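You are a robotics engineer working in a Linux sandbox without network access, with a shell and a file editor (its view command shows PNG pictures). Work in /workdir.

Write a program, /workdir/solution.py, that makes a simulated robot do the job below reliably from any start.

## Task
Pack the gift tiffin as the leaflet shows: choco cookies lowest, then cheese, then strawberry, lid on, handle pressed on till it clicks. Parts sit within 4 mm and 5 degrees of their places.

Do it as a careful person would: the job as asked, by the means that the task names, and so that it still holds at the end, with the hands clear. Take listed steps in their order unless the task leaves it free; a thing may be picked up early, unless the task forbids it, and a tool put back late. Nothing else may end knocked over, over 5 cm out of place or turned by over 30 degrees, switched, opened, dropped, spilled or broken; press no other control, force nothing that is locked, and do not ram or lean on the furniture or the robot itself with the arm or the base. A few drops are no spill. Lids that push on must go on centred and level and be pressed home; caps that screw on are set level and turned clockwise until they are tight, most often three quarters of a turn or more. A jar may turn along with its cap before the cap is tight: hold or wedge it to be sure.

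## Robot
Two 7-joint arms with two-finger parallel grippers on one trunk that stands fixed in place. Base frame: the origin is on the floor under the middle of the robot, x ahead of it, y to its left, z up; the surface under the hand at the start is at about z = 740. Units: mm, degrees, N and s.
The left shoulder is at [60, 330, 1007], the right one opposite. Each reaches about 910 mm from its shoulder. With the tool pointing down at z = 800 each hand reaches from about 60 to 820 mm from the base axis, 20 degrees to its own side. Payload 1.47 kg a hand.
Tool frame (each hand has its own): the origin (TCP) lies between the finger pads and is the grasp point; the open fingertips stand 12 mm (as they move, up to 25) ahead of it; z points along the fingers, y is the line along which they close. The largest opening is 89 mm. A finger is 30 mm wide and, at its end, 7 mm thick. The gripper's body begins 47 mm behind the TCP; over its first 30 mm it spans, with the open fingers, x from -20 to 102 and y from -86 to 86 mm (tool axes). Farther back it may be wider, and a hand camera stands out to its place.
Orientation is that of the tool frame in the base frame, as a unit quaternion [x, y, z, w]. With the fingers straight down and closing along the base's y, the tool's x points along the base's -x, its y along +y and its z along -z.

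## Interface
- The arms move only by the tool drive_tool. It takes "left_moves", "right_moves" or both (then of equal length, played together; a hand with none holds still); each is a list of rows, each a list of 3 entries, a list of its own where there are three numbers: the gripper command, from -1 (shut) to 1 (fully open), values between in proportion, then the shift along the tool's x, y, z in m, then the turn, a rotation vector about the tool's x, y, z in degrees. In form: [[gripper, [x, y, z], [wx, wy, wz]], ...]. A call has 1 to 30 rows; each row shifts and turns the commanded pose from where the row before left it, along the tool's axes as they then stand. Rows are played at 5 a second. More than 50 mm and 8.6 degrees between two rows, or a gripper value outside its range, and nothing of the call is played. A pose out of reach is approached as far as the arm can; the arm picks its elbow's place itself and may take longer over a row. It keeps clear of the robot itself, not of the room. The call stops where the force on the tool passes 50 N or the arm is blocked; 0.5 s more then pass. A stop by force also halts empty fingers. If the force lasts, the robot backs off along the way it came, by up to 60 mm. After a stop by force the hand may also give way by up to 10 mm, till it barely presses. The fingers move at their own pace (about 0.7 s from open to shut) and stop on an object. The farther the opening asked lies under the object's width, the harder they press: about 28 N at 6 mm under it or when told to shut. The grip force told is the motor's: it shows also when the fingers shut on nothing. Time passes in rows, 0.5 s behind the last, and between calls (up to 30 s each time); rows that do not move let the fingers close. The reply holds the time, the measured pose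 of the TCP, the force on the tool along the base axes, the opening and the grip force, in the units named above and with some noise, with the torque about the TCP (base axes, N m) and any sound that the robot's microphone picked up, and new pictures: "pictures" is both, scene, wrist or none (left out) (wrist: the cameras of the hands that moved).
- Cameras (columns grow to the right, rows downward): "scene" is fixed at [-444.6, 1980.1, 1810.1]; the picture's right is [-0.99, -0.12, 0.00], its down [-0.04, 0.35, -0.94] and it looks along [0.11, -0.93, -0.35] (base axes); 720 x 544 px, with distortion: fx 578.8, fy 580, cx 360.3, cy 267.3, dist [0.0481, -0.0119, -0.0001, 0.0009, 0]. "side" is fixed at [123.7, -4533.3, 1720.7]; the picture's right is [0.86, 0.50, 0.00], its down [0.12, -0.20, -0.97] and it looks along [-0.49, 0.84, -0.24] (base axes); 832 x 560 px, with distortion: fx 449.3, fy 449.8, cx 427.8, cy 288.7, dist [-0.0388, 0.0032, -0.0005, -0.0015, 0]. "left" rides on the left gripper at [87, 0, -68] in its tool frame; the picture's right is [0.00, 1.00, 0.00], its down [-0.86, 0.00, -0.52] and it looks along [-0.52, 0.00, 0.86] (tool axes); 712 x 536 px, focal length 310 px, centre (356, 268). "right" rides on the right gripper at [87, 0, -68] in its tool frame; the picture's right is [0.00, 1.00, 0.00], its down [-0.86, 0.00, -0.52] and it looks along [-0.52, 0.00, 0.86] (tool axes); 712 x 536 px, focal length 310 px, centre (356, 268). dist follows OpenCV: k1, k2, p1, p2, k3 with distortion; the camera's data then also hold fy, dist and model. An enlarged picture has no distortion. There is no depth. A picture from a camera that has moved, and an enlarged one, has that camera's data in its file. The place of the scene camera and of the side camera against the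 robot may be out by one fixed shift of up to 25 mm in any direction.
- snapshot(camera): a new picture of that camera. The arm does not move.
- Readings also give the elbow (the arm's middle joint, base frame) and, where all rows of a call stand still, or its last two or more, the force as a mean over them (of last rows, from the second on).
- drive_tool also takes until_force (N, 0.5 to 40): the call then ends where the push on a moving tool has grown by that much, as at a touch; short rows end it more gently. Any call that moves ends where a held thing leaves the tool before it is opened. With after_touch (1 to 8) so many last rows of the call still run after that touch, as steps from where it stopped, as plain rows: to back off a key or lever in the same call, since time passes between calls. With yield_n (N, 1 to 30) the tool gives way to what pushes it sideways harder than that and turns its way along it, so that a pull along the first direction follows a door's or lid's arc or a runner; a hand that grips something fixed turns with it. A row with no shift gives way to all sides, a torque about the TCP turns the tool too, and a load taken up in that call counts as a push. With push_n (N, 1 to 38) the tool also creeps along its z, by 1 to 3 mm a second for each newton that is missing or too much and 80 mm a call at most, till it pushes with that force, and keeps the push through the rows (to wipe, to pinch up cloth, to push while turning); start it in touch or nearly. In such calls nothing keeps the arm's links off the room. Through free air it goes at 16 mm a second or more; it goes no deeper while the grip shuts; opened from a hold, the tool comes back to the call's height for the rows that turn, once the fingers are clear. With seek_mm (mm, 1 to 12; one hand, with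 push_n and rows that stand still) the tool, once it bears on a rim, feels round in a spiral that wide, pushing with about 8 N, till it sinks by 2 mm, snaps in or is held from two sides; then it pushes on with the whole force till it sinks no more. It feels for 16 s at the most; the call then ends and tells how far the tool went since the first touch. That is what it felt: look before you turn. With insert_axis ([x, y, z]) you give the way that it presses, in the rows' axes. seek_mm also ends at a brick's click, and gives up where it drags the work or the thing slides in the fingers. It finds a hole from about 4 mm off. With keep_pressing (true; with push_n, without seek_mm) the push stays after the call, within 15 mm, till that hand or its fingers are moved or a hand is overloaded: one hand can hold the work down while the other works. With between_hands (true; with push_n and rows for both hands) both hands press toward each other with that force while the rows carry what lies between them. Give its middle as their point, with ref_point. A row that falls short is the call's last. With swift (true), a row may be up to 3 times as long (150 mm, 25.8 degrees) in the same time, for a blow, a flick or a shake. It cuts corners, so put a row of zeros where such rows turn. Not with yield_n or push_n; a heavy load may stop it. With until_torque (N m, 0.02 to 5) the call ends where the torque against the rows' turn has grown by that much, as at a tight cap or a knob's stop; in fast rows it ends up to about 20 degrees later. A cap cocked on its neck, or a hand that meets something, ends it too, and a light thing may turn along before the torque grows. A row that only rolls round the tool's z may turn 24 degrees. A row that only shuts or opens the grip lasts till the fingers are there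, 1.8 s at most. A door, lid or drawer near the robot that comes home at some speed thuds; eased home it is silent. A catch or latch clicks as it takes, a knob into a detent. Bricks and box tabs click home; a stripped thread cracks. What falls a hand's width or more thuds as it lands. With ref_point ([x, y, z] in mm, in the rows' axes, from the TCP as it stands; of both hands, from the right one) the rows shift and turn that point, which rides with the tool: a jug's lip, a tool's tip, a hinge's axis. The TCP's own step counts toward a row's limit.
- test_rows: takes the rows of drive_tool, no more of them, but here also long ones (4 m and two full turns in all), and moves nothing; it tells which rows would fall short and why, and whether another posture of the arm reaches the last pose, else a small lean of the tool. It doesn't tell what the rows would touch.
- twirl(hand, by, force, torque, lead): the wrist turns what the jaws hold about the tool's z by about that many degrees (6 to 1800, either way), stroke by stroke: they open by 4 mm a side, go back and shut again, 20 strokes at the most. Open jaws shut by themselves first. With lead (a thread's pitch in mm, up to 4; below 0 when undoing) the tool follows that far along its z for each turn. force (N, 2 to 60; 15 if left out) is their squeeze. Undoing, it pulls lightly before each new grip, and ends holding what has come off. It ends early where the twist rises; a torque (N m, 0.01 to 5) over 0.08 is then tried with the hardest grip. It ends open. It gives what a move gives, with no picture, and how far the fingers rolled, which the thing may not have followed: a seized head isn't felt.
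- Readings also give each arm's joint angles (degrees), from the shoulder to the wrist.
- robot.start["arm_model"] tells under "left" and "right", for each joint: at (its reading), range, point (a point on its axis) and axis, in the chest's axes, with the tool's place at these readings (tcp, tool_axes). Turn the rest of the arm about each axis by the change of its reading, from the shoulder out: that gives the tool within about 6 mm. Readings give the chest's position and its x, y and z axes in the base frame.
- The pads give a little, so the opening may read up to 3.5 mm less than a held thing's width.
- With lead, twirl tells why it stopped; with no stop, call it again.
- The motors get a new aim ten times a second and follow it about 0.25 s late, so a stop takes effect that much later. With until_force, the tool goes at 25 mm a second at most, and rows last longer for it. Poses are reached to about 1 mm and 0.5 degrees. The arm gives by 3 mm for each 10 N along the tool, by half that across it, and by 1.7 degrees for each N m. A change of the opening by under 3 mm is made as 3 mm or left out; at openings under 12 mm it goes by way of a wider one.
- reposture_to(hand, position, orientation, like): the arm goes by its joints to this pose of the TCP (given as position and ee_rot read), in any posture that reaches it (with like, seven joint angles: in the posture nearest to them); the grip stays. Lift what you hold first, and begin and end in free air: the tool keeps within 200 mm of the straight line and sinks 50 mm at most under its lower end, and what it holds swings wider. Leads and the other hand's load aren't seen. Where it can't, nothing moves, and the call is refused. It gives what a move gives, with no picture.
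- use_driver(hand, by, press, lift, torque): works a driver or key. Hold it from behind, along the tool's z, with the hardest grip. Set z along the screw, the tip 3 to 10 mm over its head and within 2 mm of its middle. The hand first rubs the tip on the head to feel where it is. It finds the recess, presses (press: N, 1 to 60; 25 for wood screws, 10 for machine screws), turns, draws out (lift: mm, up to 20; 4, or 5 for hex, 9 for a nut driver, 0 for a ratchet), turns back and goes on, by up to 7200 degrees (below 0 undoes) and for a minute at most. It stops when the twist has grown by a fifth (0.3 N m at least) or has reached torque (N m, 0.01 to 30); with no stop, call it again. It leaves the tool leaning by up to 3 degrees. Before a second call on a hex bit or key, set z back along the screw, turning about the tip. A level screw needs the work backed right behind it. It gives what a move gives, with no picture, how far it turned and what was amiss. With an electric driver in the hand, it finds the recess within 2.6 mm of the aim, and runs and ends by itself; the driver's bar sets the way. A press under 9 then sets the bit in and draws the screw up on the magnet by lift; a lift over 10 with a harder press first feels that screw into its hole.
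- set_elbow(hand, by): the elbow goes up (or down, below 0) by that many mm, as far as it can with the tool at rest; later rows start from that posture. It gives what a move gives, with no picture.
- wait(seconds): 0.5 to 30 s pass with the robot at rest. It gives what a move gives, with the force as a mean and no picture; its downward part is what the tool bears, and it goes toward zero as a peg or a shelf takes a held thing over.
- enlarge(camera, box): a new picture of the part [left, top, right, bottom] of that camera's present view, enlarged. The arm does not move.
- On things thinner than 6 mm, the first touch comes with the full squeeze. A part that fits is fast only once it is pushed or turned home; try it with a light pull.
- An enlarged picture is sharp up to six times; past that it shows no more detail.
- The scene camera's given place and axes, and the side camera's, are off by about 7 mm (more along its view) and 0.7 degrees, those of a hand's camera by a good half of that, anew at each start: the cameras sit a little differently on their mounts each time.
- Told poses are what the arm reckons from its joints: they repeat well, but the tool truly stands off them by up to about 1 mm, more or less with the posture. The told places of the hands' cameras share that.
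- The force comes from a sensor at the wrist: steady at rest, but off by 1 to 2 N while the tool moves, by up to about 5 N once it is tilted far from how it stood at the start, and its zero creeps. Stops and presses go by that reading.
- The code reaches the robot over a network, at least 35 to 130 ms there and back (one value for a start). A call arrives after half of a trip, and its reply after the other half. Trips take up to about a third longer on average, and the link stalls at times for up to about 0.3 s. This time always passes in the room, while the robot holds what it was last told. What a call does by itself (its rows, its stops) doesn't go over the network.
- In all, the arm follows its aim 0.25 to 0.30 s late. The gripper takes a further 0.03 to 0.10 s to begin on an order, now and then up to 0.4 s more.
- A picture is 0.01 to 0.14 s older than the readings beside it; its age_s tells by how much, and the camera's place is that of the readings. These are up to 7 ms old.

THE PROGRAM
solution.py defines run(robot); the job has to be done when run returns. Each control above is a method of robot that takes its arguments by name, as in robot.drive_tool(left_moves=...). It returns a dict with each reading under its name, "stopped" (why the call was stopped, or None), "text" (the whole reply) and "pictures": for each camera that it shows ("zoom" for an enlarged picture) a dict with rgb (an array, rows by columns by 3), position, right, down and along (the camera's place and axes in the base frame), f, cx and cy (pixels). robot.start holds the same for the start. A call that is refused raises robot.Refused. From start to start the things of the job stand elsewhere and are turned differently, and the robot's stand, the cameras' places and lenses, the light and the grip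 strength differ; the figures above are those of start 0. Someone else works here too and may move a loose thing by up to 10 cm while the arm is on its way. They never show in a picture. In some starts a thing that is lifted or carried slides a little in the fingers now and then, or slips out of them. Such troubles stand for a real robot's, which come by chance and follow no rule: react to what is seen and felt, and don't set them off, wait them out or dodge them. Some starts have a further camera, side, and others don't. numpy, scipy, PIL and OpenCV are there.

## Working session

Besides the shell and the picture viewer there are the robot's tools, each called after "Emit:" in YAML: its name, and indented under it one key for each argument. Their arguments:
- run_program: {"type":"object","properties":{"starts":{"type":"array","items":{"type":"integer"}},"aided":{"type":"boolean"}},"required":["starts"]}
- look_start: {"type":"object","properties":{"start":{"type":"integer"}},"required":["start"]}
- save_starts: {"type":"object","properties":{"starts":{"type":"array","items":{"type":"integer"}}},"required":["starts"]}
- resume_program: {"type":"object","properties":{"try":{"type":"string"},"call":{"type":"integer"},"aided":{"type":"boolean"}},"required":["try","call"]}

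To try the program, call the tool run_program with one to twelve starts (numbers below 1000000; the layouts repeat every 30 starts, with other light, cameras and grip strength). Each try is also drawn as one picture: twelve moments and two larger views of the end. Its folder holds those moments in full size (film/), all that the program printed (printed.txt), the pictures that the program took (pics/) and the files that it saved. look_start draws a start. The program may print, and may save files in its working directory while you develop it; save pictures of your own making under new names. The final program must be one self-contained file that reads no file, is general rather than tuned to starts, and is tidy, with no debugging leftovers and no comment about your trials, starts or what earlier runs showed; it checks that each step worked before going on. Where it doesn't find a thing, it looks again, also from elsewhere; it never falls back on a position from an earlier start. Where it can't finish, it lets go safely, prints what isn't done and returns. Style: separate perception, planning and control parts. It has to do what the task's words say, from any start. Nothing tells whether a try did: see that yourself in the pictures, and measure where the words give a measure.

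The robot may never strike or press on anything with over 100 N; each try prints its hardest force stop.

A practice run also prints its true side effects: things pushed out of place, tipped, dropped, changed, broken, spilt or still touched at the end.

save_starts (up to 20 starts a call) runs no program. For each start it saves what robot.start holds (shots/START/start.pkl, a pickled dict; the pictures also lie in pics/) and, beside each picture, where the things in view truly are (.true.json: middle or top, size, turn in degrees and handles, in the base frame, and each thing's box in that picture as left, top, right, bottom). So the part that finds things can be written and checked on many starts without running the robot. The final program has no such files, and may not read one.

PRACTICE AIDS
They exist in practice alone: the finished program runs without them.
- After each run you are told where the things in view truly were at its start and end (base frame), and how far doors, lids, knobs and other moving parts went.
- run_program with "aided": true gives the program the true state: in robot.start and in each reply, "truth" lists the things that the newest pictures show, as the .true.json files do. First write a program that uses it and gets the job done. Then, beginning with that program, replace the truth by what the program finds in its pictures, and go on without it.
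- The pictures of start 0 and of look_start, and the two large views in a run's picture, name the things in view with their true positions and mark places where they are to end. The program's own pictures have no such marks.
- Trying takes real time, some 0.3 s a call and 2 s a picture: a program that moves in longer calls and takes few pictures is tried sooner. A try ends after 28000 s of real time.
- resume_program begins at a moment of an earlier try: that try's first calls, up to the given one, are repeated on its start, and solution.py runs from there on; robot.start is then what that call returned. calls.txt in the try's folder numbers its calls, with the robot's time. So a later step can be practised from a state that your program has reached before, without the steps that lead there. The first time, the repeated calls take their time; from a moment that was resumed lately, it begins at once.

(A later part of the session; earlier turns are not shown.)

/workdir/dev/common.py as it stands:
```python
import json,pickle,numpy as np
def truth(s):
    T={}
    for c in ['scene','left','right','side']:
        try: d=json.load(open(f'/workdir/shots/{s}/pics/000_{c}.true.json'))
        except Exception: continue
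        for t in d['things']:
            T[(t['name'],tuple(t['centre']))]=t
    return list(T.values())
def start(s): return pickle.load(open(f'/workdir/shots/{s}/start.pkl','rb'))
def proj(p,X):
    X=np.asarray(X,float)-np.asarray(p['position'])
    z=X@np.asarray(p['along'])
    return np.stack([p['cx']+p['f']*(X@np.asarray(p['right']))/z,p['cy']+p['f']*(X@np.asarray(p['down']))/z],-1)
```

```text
left [ 350.  450. 1080.] [0.2 0.5 0.2] [ 0.   0.1 -0.1] [-1.5, -33.3, -15.1, 127.3, -8.3, 85.2, -13.5] 1280.0 None
right [ 300. -480. 1080.] [ 0.8 -0.6 -1.8] [ 0.  -0.1  0. ] [38.6, -59.2, -38.6, 128.8, -33.3, 101.6, 8.8] 1191.9 None
left [ 556.  269. 1040.] [ 0.8 -1.2  1.3] [-0.1 -0.1 -0.1] [18.5, 4.1, -11.8, 100.0, 0.9, 75.8, -69.3] 1296.0 None
left [556. 269. 960.] [-0.4  0.8 -0.3] [-0.3 -0.2 -0.1] [17.8, 6.0, -11.4, 111.2, 1.6, 62.8, -70.0] 1293.2 None
left [ 517.  472. 1040.] [-0.5 -0.5  1.6] [0.1 0.2 0.4] [5.5, -0.3, -22.6, 105.0, -0.3, 75.3, 84.4] 1300.1 None
left [517. 472. 960.] [-0.4 -0.3 -0.3] [ 0.2  0.1 -0.2] [5.0, 2.3, -22.4, 115.6, 0.8, 62.3, 82.9] 1298.0 None
left [ 322.  -58. 1040.] [-0.2  0.1  0.8] [-0.1 -0.2 -0. ] [49.6, -2.4, 6.3, 107.5, 0.2, 74.7, 3.7] 1302.0 None
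left [322. -58. 960.] [0.3 0.5 0. ] [0.1 0.1 0.1] [49.1, 0.2, 6.9, 117.8, 0.0, 62.0, 3.9] 1300.0 None
left [ 440.   37. 1040.] [ 0.7 -0.3 -0.4] [-0.2 -0.   0.1] [38.4, 0.1, -0.9, 104.9, 0.1, 74.8, 56.7] 1299.9 None
left [440.  37. 960.] [-0.6  0.1  0.4] [ 0.1  0.1 -0.1] [38.0, 2.3, -0.3, 115.3, 0.0, 62.5, 56.5] 1297.9 None
left [ 439.4   37.1 1040. ] [-0.3 -0.2 -0.6] [0. 0. 0.] [37.6, 0.0, 0.1, 105.0, 0.0, 75.1, 56.6] 1299.9 None
left [ 350.  450. 1080.] [ 0.8 -0.6  0.8] [ 0.  -0.2 -0.1] [27.0, -41.2, -33.2, 126.5, -21.1, 89.5, 0.8] 1256.0 None
right [ 611. -125. 1040.] [-1.6 -0.1  1.1] [ 0.2 -0.1  0.2] [154.7, -43.7, -103.2, 73.1, -42.3, 93.2, -71.0] 1210.0 None
right [ 611. -125.  960.] [0.6 0.6 0.1] [0.  0.  0.1] [151.0, -47.8, -104.6, 84.2, -46.2, 83.3, -67.7] 1194.1 None

start 39: the program ran to its end; ended at 40 s after 31 calls; force stops 0; side effects: none; picture: runs/008_start39/film.png
truly, at the start (base frame, mm): tiffin carrier frame middle [430.0, 129.0, 820.0], turned 73.0 degrees; enamel tin middle [363.0, 353.0, 762.0], turned -176.0 degrees; choco cookie stack middle [322.0, 257.0, 754.0], turned -90.0 degrees; enamel tin middle [525.0, 336.0, 762.0], turned 81.0 degrees; cheese cookie stack middle [579.0, 90.0, 754.0], turned 82.0 degrees; enamel tin middle [436.0, 565.0, 762.0], turned 62.0 degrees; strawberry cookie stack middle [284.0, 19.0, 754.0], turned 26.0 degrees; enamel lid middle [386.0, -280.0, 756.0], turned -51.0 degrees; carrying handle middle [554.0, -257.0, 756.0], turned -166.0 degrees; tiffin leaflet middle [766.0, 164.0, 873.0], turned -99.0 degrees; handle rest middle [582.0, -187.0, 752.0], turned -105.0 degrees
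truly, at the end (base frame, mm): tiffin carrier frame middle [430.0, 129.0, 820.0], turned 73.0 degrees; enamel tin middle [363.0, 353.0, 762.0], turned -176.0 degrees; choco cookie stack middle [322.0, 257.0, 754.0], turned -90.0 degrees; enamel tin middle [525.0, 336.0, 762.0], turned 81.0 degrees; cheese cookie stack middle [579.0, 90.0, 754.0], turned 82.0 degrees; enamel tin middle [436.0, 565.0, 762.0], turned 62.0 degrees; strawberry cookie stack middle [284.0, 19.0, 754.0], turned 26.0 degrees; enamel lid middle [386.0, -280.0, 756.0], turned -51.0 degrees; carrying handle middle [554.0, -257.0, 756.0], turned -166.0 degrees; handle rest middle [582.0, -187.0, 752.0], turned -105.0 degrees
0.5] [-0.2 -0.   0.2] [44.8, -28.5, -47.5, 111.5, -20.5, 88.8, -88.4] 1281.0 None
right [ 430.  -60. 1100.] [-0.3  0.4 -0.1] [-0.2  0.1 -0.2] [42.6, -3.5, -6.2, 99.0, -0.4, 84.7, -63.4] 1302.9 None
left [ 560.  450. 1090.] [0.4 0.4 0.7] [ 0.1 -0.1 -0.1] [29.8, -17.9, -40.9, 120.7, -8.1, 45.5, -8.4] 1298.0 None
right [ 560.  -50. 1090.] [-0.3  0.1  0.2] [ 0.5 -0.1  0.4] [37.7, 0.2, -3.7, 105.6, -19.0, 51.7, 42.7] 1300.1 None
left [ 430.  400. 1100.] [ 0.4 -0.2  0. ] [0.2 0.2 0.2] [13.5, -20.6, -19.2, 114.3, -6.9, 85.4, 86.2] 1298.9 None
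right [ 430. -170. 1100.] [-0.6  0.5  0.1] [-0.3 -0.  -0. ] [32.0, -14.4, -7.1, 109.9, -2.2, 84.5, 115.4] 1304.1 None
left [ 400.  330. 1080.] [-0.6  0.1  0. ] [-0.2 -0.1 -0.5] [31.9, -30.3, -24.0, 123.8, -11.7, 84.3, 11.6] 1283.9 None
right [ 400. -150. 1080.] [0.1 0.  0.8] [ 0.   0.1 -0.1] [44.9, -18.7, -14.1, 116.5, -4.5, 81.8, 32.3] 1300.9 None
left [ 480.  380. 1070.] [-0.9  0.2  0.5] [0.2 0.1 0.1] [40.5, -9.8, -58.0, 108.5, 20.3, 86.1, -19.4] 1300.1 None
right [ 480. -230. 1070.] [-0.5  0.2 -0.7] [0.2 0.  0. ] [42.5, -15.4, -39.2, 117.5, 21.3, 73.4, -1.8] 1300.0 None
left [ 350.  450. 1080.] [ 0.8 -0.6 -0.5] [-0.3  0.   0.1] [22.8, -39.3, -31.0, 126.6, -18.7, 88.5, -1.5] 1261.9 None
right [ 300. -480. 1080.] [0.9 0.2 0.7] [-0.3 -0.1 -0.1] [18.2, -47.9, -30.8, 130.1, -22.7, 93.0, -4.7] 1237.2 None
left [ 430.  129. 1040.] [-0.3  0.2 -1.8] [ 0.1  0.1 -0.3] [56.8, -12.5, -25.5, 117.0, -5.6, 74.6, -52.8] 1303.1 None
left [430. 129. 960.] [0.3 0.8 0.3] [ 0.2 -0.1  0.3] [55.5, -9.7, -25.7, 127.5, -5.1, 61.3, -52.9] 1304.0 None
left [ 363.  353. 1040.] [-0.5  0.  -0.4] [-0.4  0.  -0.2] [35.1, -41.0, -28.8, 135.2, -18.2, 82.4, -27.4] 1258.0 None
left [363. 353. 960.] [0.  1.  0.6] [0.3 0.2 0.3] [33.2, -39.0, -32.1, 146.8, -21.3, 69.4, -26.8] 1263.1 None
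left [ 579.   90. 1040.] [-0.2  0.2  1.7] [ 0.1 -0.2  0.1] [53.7, 22.3, -37.4, 80.3, 13.3, 81.6, -97.7] 1262.0 None
left [579.  90. 960.] [ 0.1 -1.2  0.2] [-0.4 -0.1 -0.2] [53.6, 23.4, -35.0, 92.0, 14.4, 68.9, -99.0] 1259.0 None
left [ 579.1   88.8 1040. ] [-0.2 -0.6 -0.2] [0. 0. 0.] [53.5, 22.4, -37.1, 80.4, 13.8, 81.4, -98.2] 1262.1 None
left [ 350.  450. 1080.] [-0.6 -0.6  1.6] [ 0.  -0.2  0. ] [26.0, -41.0, -32.5, 126.5, -20.7, 89.5, 0.4] 1256.9 None
right [ 554. -257. 1040.] [-0.8  0.6  1.4] [0.1 0.2 0.2] [25.0, 4.1, -17.3, 100.0, 1.4, 76.2, 62.5] 1296.0 None
right [ 554. -257.  960.] [ 0.7 -0.5  0.7] [ 0.2  0.  -0.3] [24.4, 6.3, -16.8, 110.7, 2.3, 63.2, 62.1] 1293.1 None

start 40: the program ran to its end; ended at 38 s after 31 calls; force stops 0; side effects: none; picture: runs/008_start40/film.png
truly, at the start (base frame, mm): tiffin carrier frame middle [335.0, 322.0, 820.0], turned -63.0 degrees; enamel tin middle [248.0, 500.0, 762.0], turned -103.0 degrees; choco cookie stack middle [238.0, -39.0, 754.0], turned -17.0 degrees; enamel tin middle [435.0, 493.0, 762.0], turned -24.0 degrees; cheese cookie stack middle [448.0, 92.0, 754.0], turned 7.0 degrees; enamel tin middle [411.0, 721.0, 762.0], turned 33.0 degrees; strawberry cookie stack middle [356.0, -66.0, 754.0], turned 80.0 degrees; enamel lid middle [326.0, 150.0, 756.0], turned 68.0 degrees; carrying handle middle [516.0, 236.0, 748.0], turned 45.0 degrees; handle rest middle [470.0, -50.0, 752.0], turned -90.0 degrees; tiffin leaflet middle [709.0, 273.0, 873.0], turned -89.0 degrees
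truly, at the end (base frame, mm): tiffin carrier frame middle [396.0, 306.0, 821.0], turned -65.0 degrees; enamel tin middle [248.0, 500.0, 762.0], turned -103.0 degrees; choco cookie stack middle [238.0, -39.0, 754.0], turned -17.0 degrees; enamel tin middle [435.0, 493.0, 762.0], turned -24.0 degrees; cheese cookie stack middle [448.0, 92.0, 754.0], turned 7.0 degrees; enamel tin middle [411.0, 721.0, 762.0], turned 33.0 degrees; strawberry cookie stack middle [356.0, -66.0, 754.0], turned 80.0 degrees; enamel lid middle [326.0, 150.0, 756.0], turned 68.0 degrees; carrying handle middle [516.0, 236.0, 748.0], turned 45.0 degrees
[35.6, -24.5, -41.9, 111.7, -16.0, 87.4, -92.6] 1290.1 None
right [ 430.  -60. 1100.] [ 0.1  0.3 -0.6] [ 0.1  0.1 -0.2] [31.1, -3.6, 4.7, 99.2, 0.4, 84.5, -64.1] 1303.1 None
left [ 560.  450. 1090.] [ 0.6 -0.8  0.9] [ 0.3 -0.1 -0.3] [21.8, -16.2, -33.8, 120.8, -4.2, 45.1, -11.2] 1301.2 None
right [ 560.  -50. 1090.] [-0.2  0.   1.2] [ 0.1 -0.1 -0.2] [27.3, 0.4, 7.0, 105.1, -19.6, 52.4, 43.4] 1300.1 None
left [ 430.  400. 1100.] [-0.4  0.3 -1. ] [ 0.2 -0.2  0.2] [7.6, -20.5, -14.6, 115.0, -5.3, 84.7, 84.5] 1298.9 None
right [ 430. -170. 1100.] [ 0.5 -0.5 -0.6] [-0.2 -0.1  0.4] [17.8, -14.3, 4.8, 110.0, 0.9, 84.2, 112.0] 1304.0 None
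left [ 400.  330. 1080.] [ 0.4 -0.7  0.7] [ 0.   0.  -0.5] [26.4, -28.9, -19.8, 123.5, -9.5, 84.0, 9.5] 1286.9 None
right [ 400. -150. 1080.] [-0.3 -0.2 -0.2] [0.2 0.1 0.3] [32.1, -18.3, -3.6, 117.0, -0.9, 81.3, 28.5] 1302.0 None
left [ 480.  380. 1070.] [-0.4  1.3  0.7] [-0.3  0.2  0.2] [28.8, -7.0, -48.3, 108.0, 23.3, 87.3, -21.9] 1302.1 None
right [ 480. -230. 1070.] [ 0.3 -0.7  0.9] [-0.3 -0.  -0.4] [27.9, -12.9, -26.7, 116.8, 24.8, 75.1, -4.5] 1303.0 None
left [ 350.  450. 1080.] [-0.6 -0.8 -1.4] [0.1 0.  0.1] [16.8, -37.8, -27.2, 127.4, -16.4, 87.3, -4.4] 1266.8 None
right [ 300. -480. 1080.] [-1.2 -0.3 -1.5] [ 0.5 -0.2  0.2] [8.1, -44.7, -26.1, 131.1, -17.5, 90.4, -11.5] 1248.0 None
left [ 335.  322. 1040.] [ 0.8 -0.3  0.4] [-0.2 -0.3  0.2] [-6.3, -41.0, 5.6, 139.6, 3.9, 81.0, 101.3] 1262.2 None
left [335. 322. 960.] [-0.6  0.3  0.9] [ 0.1  0.2 -0.1] [-5.1, -40.0, 5.9, 152.0, 3.9, 68.0, 101.7] 1264.9 None
left [ 435.  493. 1040.] [ 0.3  0.2 -1. ] [-0.1  0.  -0.1] [17.6, -17.1, -36.0, 118.9, -10.2, 75.3, -52.3] 1300.0 None
left [435. 493. 960.] [-0.4  0.4  1. ] [-0.2  0.2  0.2] [16.8, -14.1, -37.9, 129.6, -9.6, 62.1, -53.2] 1300.9 None
left [ 448.   92. 1040.] [-0.7 -1.  -2.8] [ 0.5 -0.4  0. ] [50.3, -5.0, -17.5, 110.7, -2.3, 74.0, -108.7] 1303.0 None
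left [448.  92. 960.] [-1.   0.2  0.5] [-0.   0.1  0.1] [49.2, -2.4, -17.4, 120.7, -0.8, 61.7, -110.1] 1302.0 None
left [ 326.  150. 1040.] [ 0.9  0.7 -0.6] [-0.1  0.1 -0.2] [45.7, -31.4, -9.3, 133.5, -4.8, 77.7, -53.5] 1283.9 None
left [326. 150. 960.] [ 0.1 -0.3  0. ] [-0.1  0.1 -0.2] [45.1, -29.4, -9.9, 145.1, -5.2, 64.1, -53.5] 1287.9 None
left [ 326.1  149.7 1040. ] [-0.5  0.4 -0.2] [-0.1 -0.1  0. ] [44.9, -31.6, -8.5, 133.6, -4.4, 77.6, -53.7] 1284.0 None
left [ 350.  450. 1080.] [-0.1  0.3  0.5] [-0.1 -0.1  0.3] [9.9, -35.7, -22.9, 127.1, -13.0, 86.4, -8.0] 1272.8 None

start 41: the program ran to its end; ended at 60 s after 36 calls; force stops 0; side effects: none; picture: runs/008_start41/film.png
truly, at the start (base frame, mm): tiffin carrier frame middle [430.0, 264.0, 820.0], turned -175.0 degrees; enamel tin middle [331.0, 471.0, 762.0], turned 4.0 degrees; choco cookie stack middle [225.0, -143.0, 754.0], turned -12.0 degrees; enamel tin middle [510.0, 455.0, 762.0], turned -77.0 degrees; cheese cookie stack middle [296.0, 159.0, 754.0], turned 8.0 degrees; enamel tin middle [349.0, 678.0, 762.0], turned 109.0 degrees; strawberry cookie stack middle [237.0, 56.0, 754.0], turned 176.0 degrees; enamel lid middle [421.0, 87.0, 756.0], turned 33.0 degrees; carrying handle middle [375.0, -94.0, 762.0], turned -41.0 degrees; handle rest middle [351.0, -127.0, 752.0], turned -68.0 degrees; tiffin leaflet middle [721.0, 213.0, 873.0], turned -79.0 degrees
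truly, at the end (base frame, mm): tiffin carrier frame middle [430.0, 264.0, 820.0], turned -175.0 degrees; enamel tin middle [331.0, 471.0, 762.0], turned 4.0 degrees; choco cookie stack middle [225.0, -143.0, 754.0], turned -12.0 degrees; enamel tin middle [510.0, 455.0, 762.0], turned -77.0 degrees; cheese cookie stack middle [296.0, 159.0, 754.0], turned 8.0 degrees; enamel tin middle [349.0, 678.0, 762.0], turned 109.0 degrees; strawberry cookie stack middle [237.0, 56.0, 754.0], turned 176.0 degrees; enamel lid middle [421.0, 87.0, 756.0], turned 33.0 degrees; carrying handle middle [375.0, -94.0, 762.0], turned -41.0 degrees; handle rest middle [351.0, -127.0, 752.0], turned -68.0 degrees
1090.] [-0.4  0.2 -0.4] [-0.5  0.3  0.2] [-12.5, -13.0, -3.3, 120.5, 9.6, 46.2, -20.5] 1303.9 None
right [ 560.  -50. 1090.] [-0.2 -0.3 -1.7] [0.3 0.5 0.2] [24.6, 0.5, 9.5, 105.3, -18.9, 52.2, 42.7] 1299.9 None
left [ 430.  400. 1100.] [ 0.   0.  -1.3] [ 0.2 -0.1 -0.2] [-24.3, -20.0, 11.1, 115.0, 3.6, 84.5, 75.5] 1300.0 None
right [ 430. -170. 1100.] [-0.1  1.   0.5] [-0.3 -0.3 -0.4] [15.4, -14.5, 7.1, 110.0, 1.4, 84.2, 112.5] 1304.1 None
left [ 400.  330. 1080.] [ 0.   0.4 -0.2] [ 0.2 -0.1 -0.3] [-6.9, -27.1, 5.3, 124.0, 2.2, 82.9, -2.8] 1292.2 None
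right [ 400. -150. 1080.] [-0.3 -0.1  0.1] [0.1 0.2 0.3] [29.9, -18.3, -1.7, 116.9, -0.4, 81.5, 27.9] 1302.0 None
left [ 480.  380. 1070.] [-0.8  0.8  0.4] [-0.1  0.1  0.2] [-9.5, -4.8, -12.4, 107.9, 26.8, 88.9, -25.0] 1303.0 None
right [ 480. -230. 1070.] [-0.5  0.4  0.9] [-0.2 -0.1 -0. ] [25.5, -12.8, -24.4, 117.0, 25.4, 75.2, -5.1] 1303.0 None
left [ 350.  450. 1080.] [ 0.1 -0.8 -0.4] [ 0.  -0.1  0.2] [-14.0, -32.3, -6.1, 127.8, -3.2, 84.3, -18.7] 1283.0 None
right [ 300. -480. 1080.] [ 0.2  0.5 -1.2] [0.2 0.1 0. ] [6.2, -43.5, -24.8, 130.9, -16.6, 90.0, -12.2] 1252.1 None
left [ 430.  264. 1040.] [ 0.  -0.3  0. ] [ 0.1  0.2 -0.3] [0.8, -20.1, 8.0, 124.7, 2.8, 75.4, -21.1] 1300.1 None
left [430. 264. 960.] [-0.5  0.  -0.2] [ 0.1  0.3 -0.2] [1.0, -17.5, 8.4, 135.8, 2.8, 61.9, -20.9] 1302.1 None
left [ 331.  471. 1040.] [-1.1 -0.1 -1.2] [-0.1 -0.6  0.1] [-38.9, -35.3, 8.3, 136.3, 5.4, 78.3, 77.7] 1276.0 None
left [331. 471. 960.] [-0.1  0.4  0. ] [0.1 0.3 0. ] [-38.5, -32.7, 9.8, 147.4, 5.6, 65.3, 78.1] 1281.0 None
left [ 237.   56. 1040.] [ 0.1 -0.6  0.2] [ 0.2 -0.3  0.3] [58.1, -30.0, -0.5, 132.7, -0.7, 77.1, -104.2] 1286.9 None
left [237.  56. 960.] [ 0.5  0.  -0.2] [-0.   0.1 -0.1] [58.0, -27.9, -0.8, 144.5, -0.3, 63.4, -104.9] 1289.9 None
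left [ 421.   87. 1040.] [-0.3 -0.1 -0.1] [-0.4  0.   0. ] [19.9, -9.0, 12.8, 114.5, 2.4, 74.1, 61.8] 1304.1 None
left [421.  87. 960.] [-0.1  0.1  1.1] [ 0.  -0.1 -0.1] [20.0, -6.3, 13.6, 124.7, 1.6, 61.4, 62.4] 1304.2 None
left [ 420.9   87.1 1040. ] [-0.1  1.  -1.3] [0. 0. 0.] [19.6, -9.0, 13.2, 114.6, 2.1, 74.1, 61.9] 1304.1 None
left [ 350.  450. 1080.] [ 0.4 -0.8  1.3] [ 0.1 -0.1 -0.1] [10.6, -35.8, -23.1, 127.0, -13.4, 86.5, -7.8] 1273.1 None
right [ 375.  -94. 1040.] [ 0.8 -1.   0.3] [0.1 0.  0.1] [31.4, -16.6, 4.5, 121.8, 1.5, 74.7, -4.0] 1303.1 None
right [375. -94. 960.] [ 0.   0.7 -0.2] [-0.1 -0.1 -0.4] [31.2, -14.0, 5.4, 132.9, 1.4, 61.0, -3.2] 1304.0 None
```

```bash
cd /workdir; df -h . | tail -1; du -sh runs/* | tail -3; cat $(ls -d runs/* | tail -1)/printed.txt | cut -c1-230 | head -40
```

```text
/dev/vda        252G  2.2G   80G   3% /
31M	runs/008_start39
30M	runs/008_start40
32M	runs/008_start41
left [ 420.3  329.2 1080. ] [ 0.1 -0.2  0.5] [-0.1  0.1 -0.2] [14.4, -23.3, -11.4, 120.6, -4.4, 82.4, -175.7] 1296.0 None
right [ 457.3  -73.8 1080. ] [-0.1 -0.5 -0.6] [ 0.  -0.1  0. ] [28.6, -1.3, 4.1, 100.0, 0.1, 81.2, -147.3] 1301.2 None
left [ 430.  450. 1100.] [-0.6 -0.1  1. ] [ 0.2 -0.2  0.3] [-4.2, -17.7, -11.3, 112.7, -3.5, 84.5, -104.3] 1302.0 None
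right [ 430.  -60. 1100.] [-0.2  0.1  0.1] [-0.1 -0.2 -0. ] [28.1, -3.8, 7.8, 99.3, 0.4, 84.4, -64.1] 1302.9 None
left [ 560.  450. 1090.] [-0.4  0.2 -0.4] [-0.5  0.3  0.2] [-12.5, -13.0, -3.3, 120.5, 9.6, 46.2, -20.5] 1303.9 None
right [ 560.  -50. 1090.] [-0.2 -0.3 -1.7] [0.3 0.5 0.2] [24.6, 0.5, 9.5, 105.3, -18.9, 52.2, 42.7] 1299.9 None
left [ 430.  400. 1100.] [ 0.   0.  -1.3] [ 0.2 -0.1 -0.2] [-24.3, -20.0, 11.1, 115.0, 3.6, 84.5, 75.5] 1300.0 None
right [ 430. -170. 1100.] [-0.1  1.   0.5] [-0.3 -0.3 -0.4] [15.4, -14.5, 7.1, 110.0, 1.4, 84.2, 112.5] 1304.1 None
left [ 400.  330. 1080.] [ 0.   0.4 -0.2] [ 0.2 -0.1 -0.3] [-6.9, -27.1, 5.3, 124.0, 2.2, 82.9, -2.8] 1292.2 None
right [ 400. -150. 1080.] [-0.3 -0.1  0.1] [0.1 0.2 0.3] [29.9, -18.3, -1.7, 116.9, -0.4, 81.5, 27.9] 1302.0 None
left [ 480.  380. 1070.] [-0.8  0.8  0.4] [-0.1  0.1  0.2] [-9.5, -4.8, -12.4, 107.9, 26.8, 88.9, -25.0] 1303.0 None
right [ 480. -230. 1070.] [-0.5  0.4  0.9] [-0.2 -0.1 -0. ] [25.5, -12.8, -24.4, 117.0, 25.4, 75.2, -5.1] 1303.0 None
left [ 350.  450. 1080.] [ 0.1 -0.8 -0.4] [ 0.  -0.1  0.2] [-14.0, -32.3, -6.1, 127.8, -3.2, 84.3, -18.7] 1283.0 None
right [ 300. -480. 1080.] [ 0.2  0.5 -1.2] [0.2 0.1 0. ] [6.2, -43.5, -24.8, 130.9, -16.6, 90.0, -12.2] 1252.1 None
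left [ 430.  264. 1040.] [ 0.  -0.3  0. ] [ 0.1  0.2 -0.3] [0.8, -20.1, 8.0, 124.7, 2.8, 75.4, -21.1] 1300.1 None
left [430. 264. 960.] [-0.5  0.  -0.2] [ 0.1  0.3 -0.2] [1.0, -17.5, 8.4, 135.8, 2.8, 61.9, -20.9] 1302.1 None
left [ 331.  471. 1040.] [-1.1 -0.1 -1.2] [-0.1 -0.6  0.1] [-38.9, -35.3, 8.3, 136.3, 5.4, 78.3, 77.7] 1276.0 None
left [331. 471. 960.] [-0.1  0.4  0. ] [0.1 0.3 0. ] [-38.5, -32.7, 9.8, 147.4, 5.6, 65.3, 78.1] 1281.0 None
left [ 237.   56. 1040.] [ 0.1 -0.6  0.2] [ 0.2 -0.3  0.3] [58.1, -30.0, -0.5, 132.7, -0.7, 77.1, -104.2] 1286.9 None
left [237.  56. 960.] [ 0.5  0.  -0.2] [-0.   0.1 -0.1] [58.0, -27.9, -0.8, 144.5, -0.3, 63.4, -104.9] 1289.9 None
left [ 421.   87. 1040.] [-0.3 -0.1 -0.1] [-0.4  0.   0. ] [19.9, -9.0, 12.8, 114.5, 2.4, 74.1, 61.8] 1304.1 None
left [421.  87. 960.] [-0.1  0.1  1.1] [ 0.  -0.1 -0.1] [20.0, -6.3, 13.6, 124.7, 1.6, 61.4, 62.4] 1304.2 None
left [ 420.9   87.1 1040. ] [-0.1  1.  -1.3] [0. 0. 0.] [19.6, -9.0, 13.2, 114.6, 2.1, 74.1, 61.9] 1304.1 None
left [ 350.  450. 1080.] [ 0.4 -0.8  1.3] [ 0.1 -0.1 -0.1] [10.6, -35.8, -23.1, 127.0, -13.4, 86.5, -7.8] 1273.1 None
right [ 375.  -94. 1040.] [ 0.8 -1.   0.3] [0.1 0.  0.1] [31.4, -16.6, 4.5, 121.8, 1.5, 74.7, -4.0] 1303.1 None
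right [375. -94. 960.] [ 0.   0.7 -0.2] [-0.1 -0.1 -0.4] [31.2, -14.0, 5.4, 132.9, 1.4, 61.0, -3.2] 1304.0 None
```

```bash
cd /workdir && cat >> dev/common.py <<'EOF'
import glob,cv2
np.set_printoptions(suppress=True,precision=2,linewidth=170)
def data(s,run='*'): return pickle.load(open(sorted(glob.glob(f'/workdir/runs/{run}_start{s}/data.pkl'))[-1],'rb'))
def sheet(ims,cols,scale=1.0,out='/workdir/dev/a.png'):
    ims=[cv2.resize(i if i.ndim==3 else cv2.cvtColor(i,cv2.COLOR_GRAY2RGB),None,fx=scale,fy=scale,interpolation=cv2.INTER_AREA if scale<1 else cv2.INTER_CUBIC) for i in ims]
    H=max(i.shape[0] for i in ims); W=max(i.shape[1] for i in ims)
    ims=[cv2.copyMakeBorder(i,0,H-i.shape[0],0,W-i.shape[1],0) for i in ims]
    while len(ims)%cols: ims.append(np.zeros_like(ims[0]))
    cv2.imwrite(out,np.vstack([np.hstack(ims[i:i+cols]) for i in range(0,len(ims),cols)])[...,::-1])
EOF
cd dev && python3 -c "
from common import *
from scipy.spatial.transform import Rotation as Rot
D=data(33)
sheet([d['pic']['rgb'] for d in D if d['hand']=='left']+[d['pic']['rgb'] for d in D if d['hand']=='right'][:6],4,0.5)
A=[]
for s in range(30,42):
  for d in data(s):
    p,R=d['pose']; c=d['pic']; C=np.array([c['right'],c['down'],c['along']]).T
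    A.append(np.r_[R.T@(c['position']-p),(R.T@C).ravel()])
np.set_printoptions(precision=4); print(np.mean(A,0),np.std(A,0))
"
```

```text
[ 86.822    0.0073 -67.6037   0.      -0.8559  -0.5172   1.      -0.       0.0001  -0.0001  -0.5172   0.8559] [0.338  0.3446 0.3601 0.0013 0.0006 0.0011 0.     0.0013 0.0013 0.0013 0.0011 0.0006]
```

View /workdir/dev/a.png

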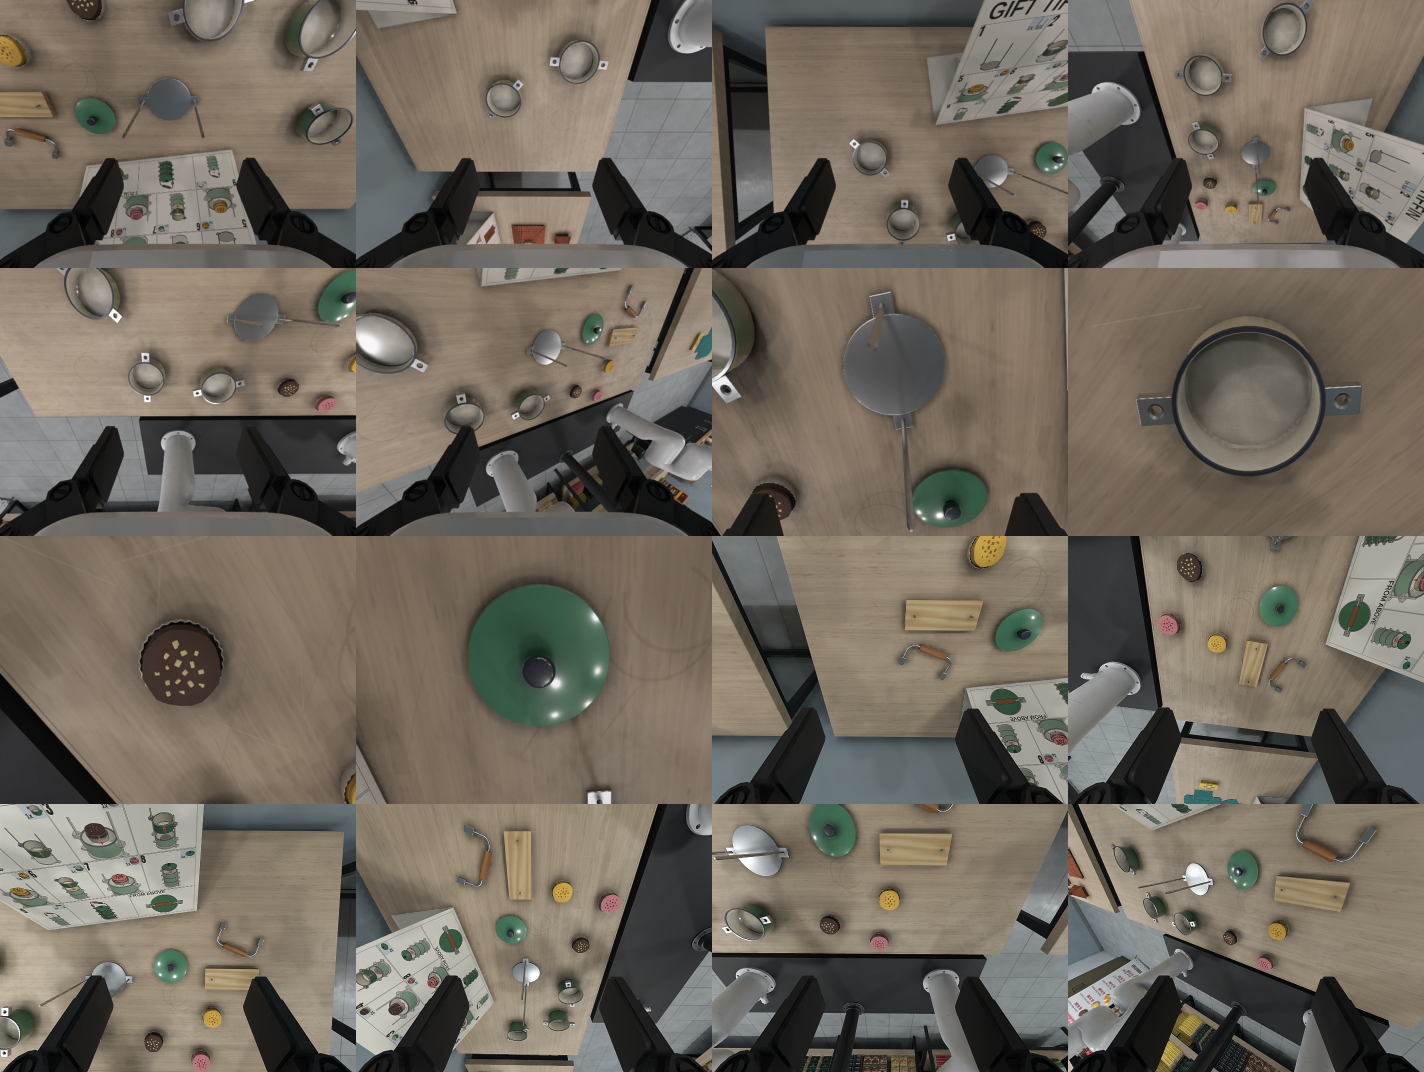

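```bash
cd /workdir; ls; ls dev runs; cat dev/common.py; cat dev/e5.py; cat dev/kin.py
```

```text
dev
pics
runs
shots
solution.py
start0
dev:
a.png
b.png
base.py
c.png
common.py
e1.py
e2.py
e3.py
e4.py
e5.py
handles.png
kin.py
lay.py
mont.py
t1.py
tile.py

runs:
002_start1
004_start0
005_start0
006_start0
007_start28
008_start30
008_start31
008_start32
008_start33
008_start34
008_start35
008_start36
008_start37
008_start38
008_start39
008_start40
008_start41
import json,pickle,numpy as np
def truth(s):
    T={}
    for c in ['scene','left','right','side']:
        try: d=json.load(open(f'/workdir/shots/{s}/pics/000_{c}.true.json'))
        except Exception: continue
        for t in d['things']:
            T[(t['name'],tuple(t['centre']))]=t
    return list(T.values())
def start(s): return pickle.load(open(f'/workdir/shots/{s}/start.pkl','rb'))
def proj(p,X):
    X=np.asarray(X,float)-np.asarray(p['position'])
    z=X@np.asarray(p['along'])
    return np.stack([p['cx']+p['f']*(X@np.asarray(p['right']))/z,p['cy']+p['f']*(X@np.asarray(p['down']))/z],-1)
import glob,cv2
np.set_printoptions(suppress=True,precision=2,linewidth=170)
def data(s,run='*'): return pickle.load(open(sorted(glob.glob(f'/workdir/runs/{run}_start{s}/data.pkl'))[-1],'rb'))
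def sheet(ims,cols,scale=1.0,out='/workdir/dev/a.png'):
    ims=[cv2.resize(i if i.ndim==3 else cv2.cvtColor(i,cv2.COLOR_GRAY2RGB),None,fx=scale,fy=scale,interpolation=cv2.INTER_AREA if scale<1 else cv2.INTER_CUBIC) for i in ims]
    H=max(i.shape[0] for i in ims); W=max(i.shape[1] for i in ims)
    ims=[cv2.copyMakeBorder(i,0,H-i.shape[0],0,W-i.shape[1],0) for i in ims]
    while len(ims)%cols: ims.append(np.zeros_like(ims[0]))
    cv2.imwrite(out,np.vstack([np.hstack(ims[i:i+cols]) for i in range(0,len(ims),cols)])[...,::-1])
import pickle
import numpy as np
from scipy.spatial.transform import Rotation as Rot
SH = {'left': np.array([60, 330, 1007.]), 'right': np.array([60, -330, 1007.])}
def rot(v): return Rot.from_rotvec(v, degrees=True).as_matrix()
def rv(R): return Rot.from_matrix(R).as_rotvec(degrees=True)
def wrap(a): return (a + 180) % 360 - 180
def facing(yaw, lean=(0, 0, 0)): return rot(lean) @ rot([0, 0, yaw]) @ np.diag([1., -1, -1])
def split(R):
    a = np.cross([0, 0, -1], R[:, 2]); n = np.linalg.norm(a)
    lean = a / max(n, 1e-9) * np.degrees(np.arctan2(n, -R[2, 2]))
    x = rot(-lean) @ R[:, 0]
    return np.degrees(np.arctan2(x[1], x[0])), lean
def az(h, p): return np.degrees(np.arctan2(p[1] - SH[h][1], p[0] - SH[h][0]))
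def path(h, a, b, n):
    (y0, l0), (y1, l1) = split(a[1]), split(b[1])
    r0, r1 = wrap(y0 - az(h, a[0])), wrap(y1 - az(h, b[0]))
    if abs(r0) > 110:
        q7 = LAST[0][h + '_joint angles'][6] * (1 if h == 'left' else -1)
        r0 = q7 + wrap(r0 - q7)
    out = []
    for t in np.arange(1, n + 1) / n:
        p = a[0] + t * (b[0] - a[0])
        out.append((p, facing(az(h, p) + r0 + t * (r1 - r0), l0 + t * (l1 - l0))))
    return out
def rows(a, poses):
    out = []
    for p in poses:
        out.append([1.0, (a[1].T @ (p[0] - a[0]) / 1000).tolist(), rv(a[1].T @ p[1]).tolist()]); a = p
    return out
LAST = [None]
def run(robot):
    LAST[0] = robot.start
    pose = lambda h: (np.array(LAST[0][h + '_position']), Rot.from_quat(LAST[0][h + '_ee_rot']).as_matrix())
    data = []
    def move(**goal):
        goal = {h: (np.array(g[0], float), g[1]) for h, g in goal.items()}
        n = 1
        while True:
            R = {h: rows(pose(h), path(h, pose(h), g, n)) for h, g in goal.items()}
            if all(np.linalg.norm(r[1]) < 0.048 and np.linalg.norm(r[2]) < 8.4 for v in R.values() for r in v): break
            n += 1
        for i in range(0, n, 30):
            LAST[0] = robot.drive_tool(**{h + '_moves': R[h][i:i + 30] for h in R})
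        for h, g in goal.items():
            print(h, g[0], (pose(h)[0] - g[0]).round(1), rv(pose(h)[1] @ g[1].T).round(1), LAST[0][h + '_joint angles'], LAST[0][h + '_elbow'][2], LAST[0]['stopped'])
    def keep(tag, h, rep, key):
        data.append(dict(tag=tag, hand=h, pic=rep['pictures'][key], pose=pose(h), width=LAST[0][h + '_grip_width'], q=LAST[0][h + '_joint angles'], truth=rep.get('truth')))
    for h in SH: keep('start', h, robot.start, h)
    move(**{h: ([*pose(h)[0][:2], max(1080, pose(h)[0][2])], pose(h)[1]) for h in SH})
    for l, r in [(([430, 450, 1100], facing(-90)), ([430, -60, 1100], facing(100))),
                 (([560, 450, 1090], facing(0, [0, -28, 0])), ([560, -50, 1090], facing(0, [0, -28, 0]))),
                 (([430, 400, 1100], facing(90)), ([430, -170, 1100], facing(-90))),
                 (([400, 330, 1080], facing(0, [0, 0, 0])), ([400, -150, 1080], facing(0, [0, 0, 0]))),
                 (([480, 380, 1070], facing(0, [-30, 0, 0])), ([480, -230, 1070], facing(0, [30, 0, 0])))]:
        move(left=l, right=r)
        for h in SH: keep('survey', h, robot.snapshot(camera=h), h)
    move(left=([350, 450, 1080], facing(0)), right=([300, -480, 1080], facing(0)))
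    rng = np.random.default_rng(int(robot.start['pictures']['left']['rgb'].sum()))
    def hover(h, t, half):
        c = np.array(t['centre'])
        if np.linalg.norm((c - SH[h])[:2]) > 640: return
        R = facing(az(h, c) + rng.uniform(-120, 120))
        move(**{h: ([c[0], c[1], 1040], R)}); move(**{h: ([c[0], c[1], 960], R)})
        cam = pose(h)[0] + R @ [87, 0, -68]; d = R.T @ (c - cam)
        z = d @ [-0.518, 0, 0.855]; u = 356 + 310 * d[1] / z; v = 268 + 310 * (d @ [-0.855, 0, -0.518]) / z; k = 310 * half / z
        keep(t['name'], h, robot.enlarge(camera=h, box=[int(u - k * 1.33), int(v - k), int(u + k * 1.33), int(v + k)]), 'zoom')
    T = robot.start['truth']
    for t in [T[0], [t for t in T if 'enamel tin' in t['name']][rng.integers(3)], [t for t in T if 'cookie' in t['name']][rng.integers(3)], [t for t in T if 'lid' in t['name']][0]]:
        hover('left', t, 100 if 'frame' in t['name'] else 85)
    move(left=([*pose('left')[0][:2], 1040], pose('left')[1]))
    move(left=([350, 450, 1080], facing(0)))
    hover('right', [t for t in T if 'carrying' in t['name']][0], 90)
    pickle.dump(data, open('data.pkl', 'wb'))
import numpy as np
from scipy.spatial.transform import Rotation as Rot
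def skew(a): return np.array([[0,-a[2],a[1]],[a[2],0,-a[0]],[-a[1],a[0],0.0]])
class Kin:
    def __init__(s, start, hand):
        m=start['arm_model'][hand]; C=np.array(start['chest axes']).T; o=np.array(start['chest position'])
        s.q0=np.radians(m['at']); s.lo,s.hi=np.radians(m['range']).T
        s.pt=np.array(m['point'])@C.T+o; a=np.array(m['axis'])@C.T; s.ax=a/np.linalg.norm(a,axis=1)[:,None]
        s.tcp=C@m['tcp']+o; s.R0=Rot.from_matrix(C@np.array(m['tool_axes']).T).as_matrix()
        s.K=[skew(a) for a in s.ax]; s.K2=[k@k for k in s.K]
    def fk(s,q):
        R=np.eye(3); t=np.zeros(3); P=np.zeros((7,3)); A=np.zeros((7,3))
        for i,d in enumerate(q-s.q0):
            P[i]=R@s.pt[i]+t; A[i]=R@s.ax[i]
            R=R@(np.eye(3)+np.sin(d)*s.K[i]+(1-np.cos(d))*s.K2[i]); t=P[i]-R@s.pt[i]
        return R@s.tcp+t,R@s.R0,P,A
    def ik(s,p,R,q,n=60,lift=0.0):
        q=q.copy()
        for it in range(n):
            pp,RR,P,A=s.fk(q)
            e=np.r_[(p-pp)/300,Rot.from_matrix(R@RR.T).as_rotvec()]
            J=np.vstack([np.cross(A,pp-P).T/300,A.T])
            Jp=J.T@np.linalg.inv(J@J.T+1e-4*np.eye(6))
            dq=Jp@e
            if lift and it<n-10:
                g=np.zeros(7); g[:3]=np.cross(A[:3],P[3]-P[:3])[:,2]/300
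                dq+=lift*(g-Jp@(J@g))
            elif np.abs(e).max()<1e-4: break
            q=np.clip(q+dq*min(1,0.3/max(1e-9,np.abs(dq).max())),s.lo,s.hi)
        return q,np.abs(e).max()
```

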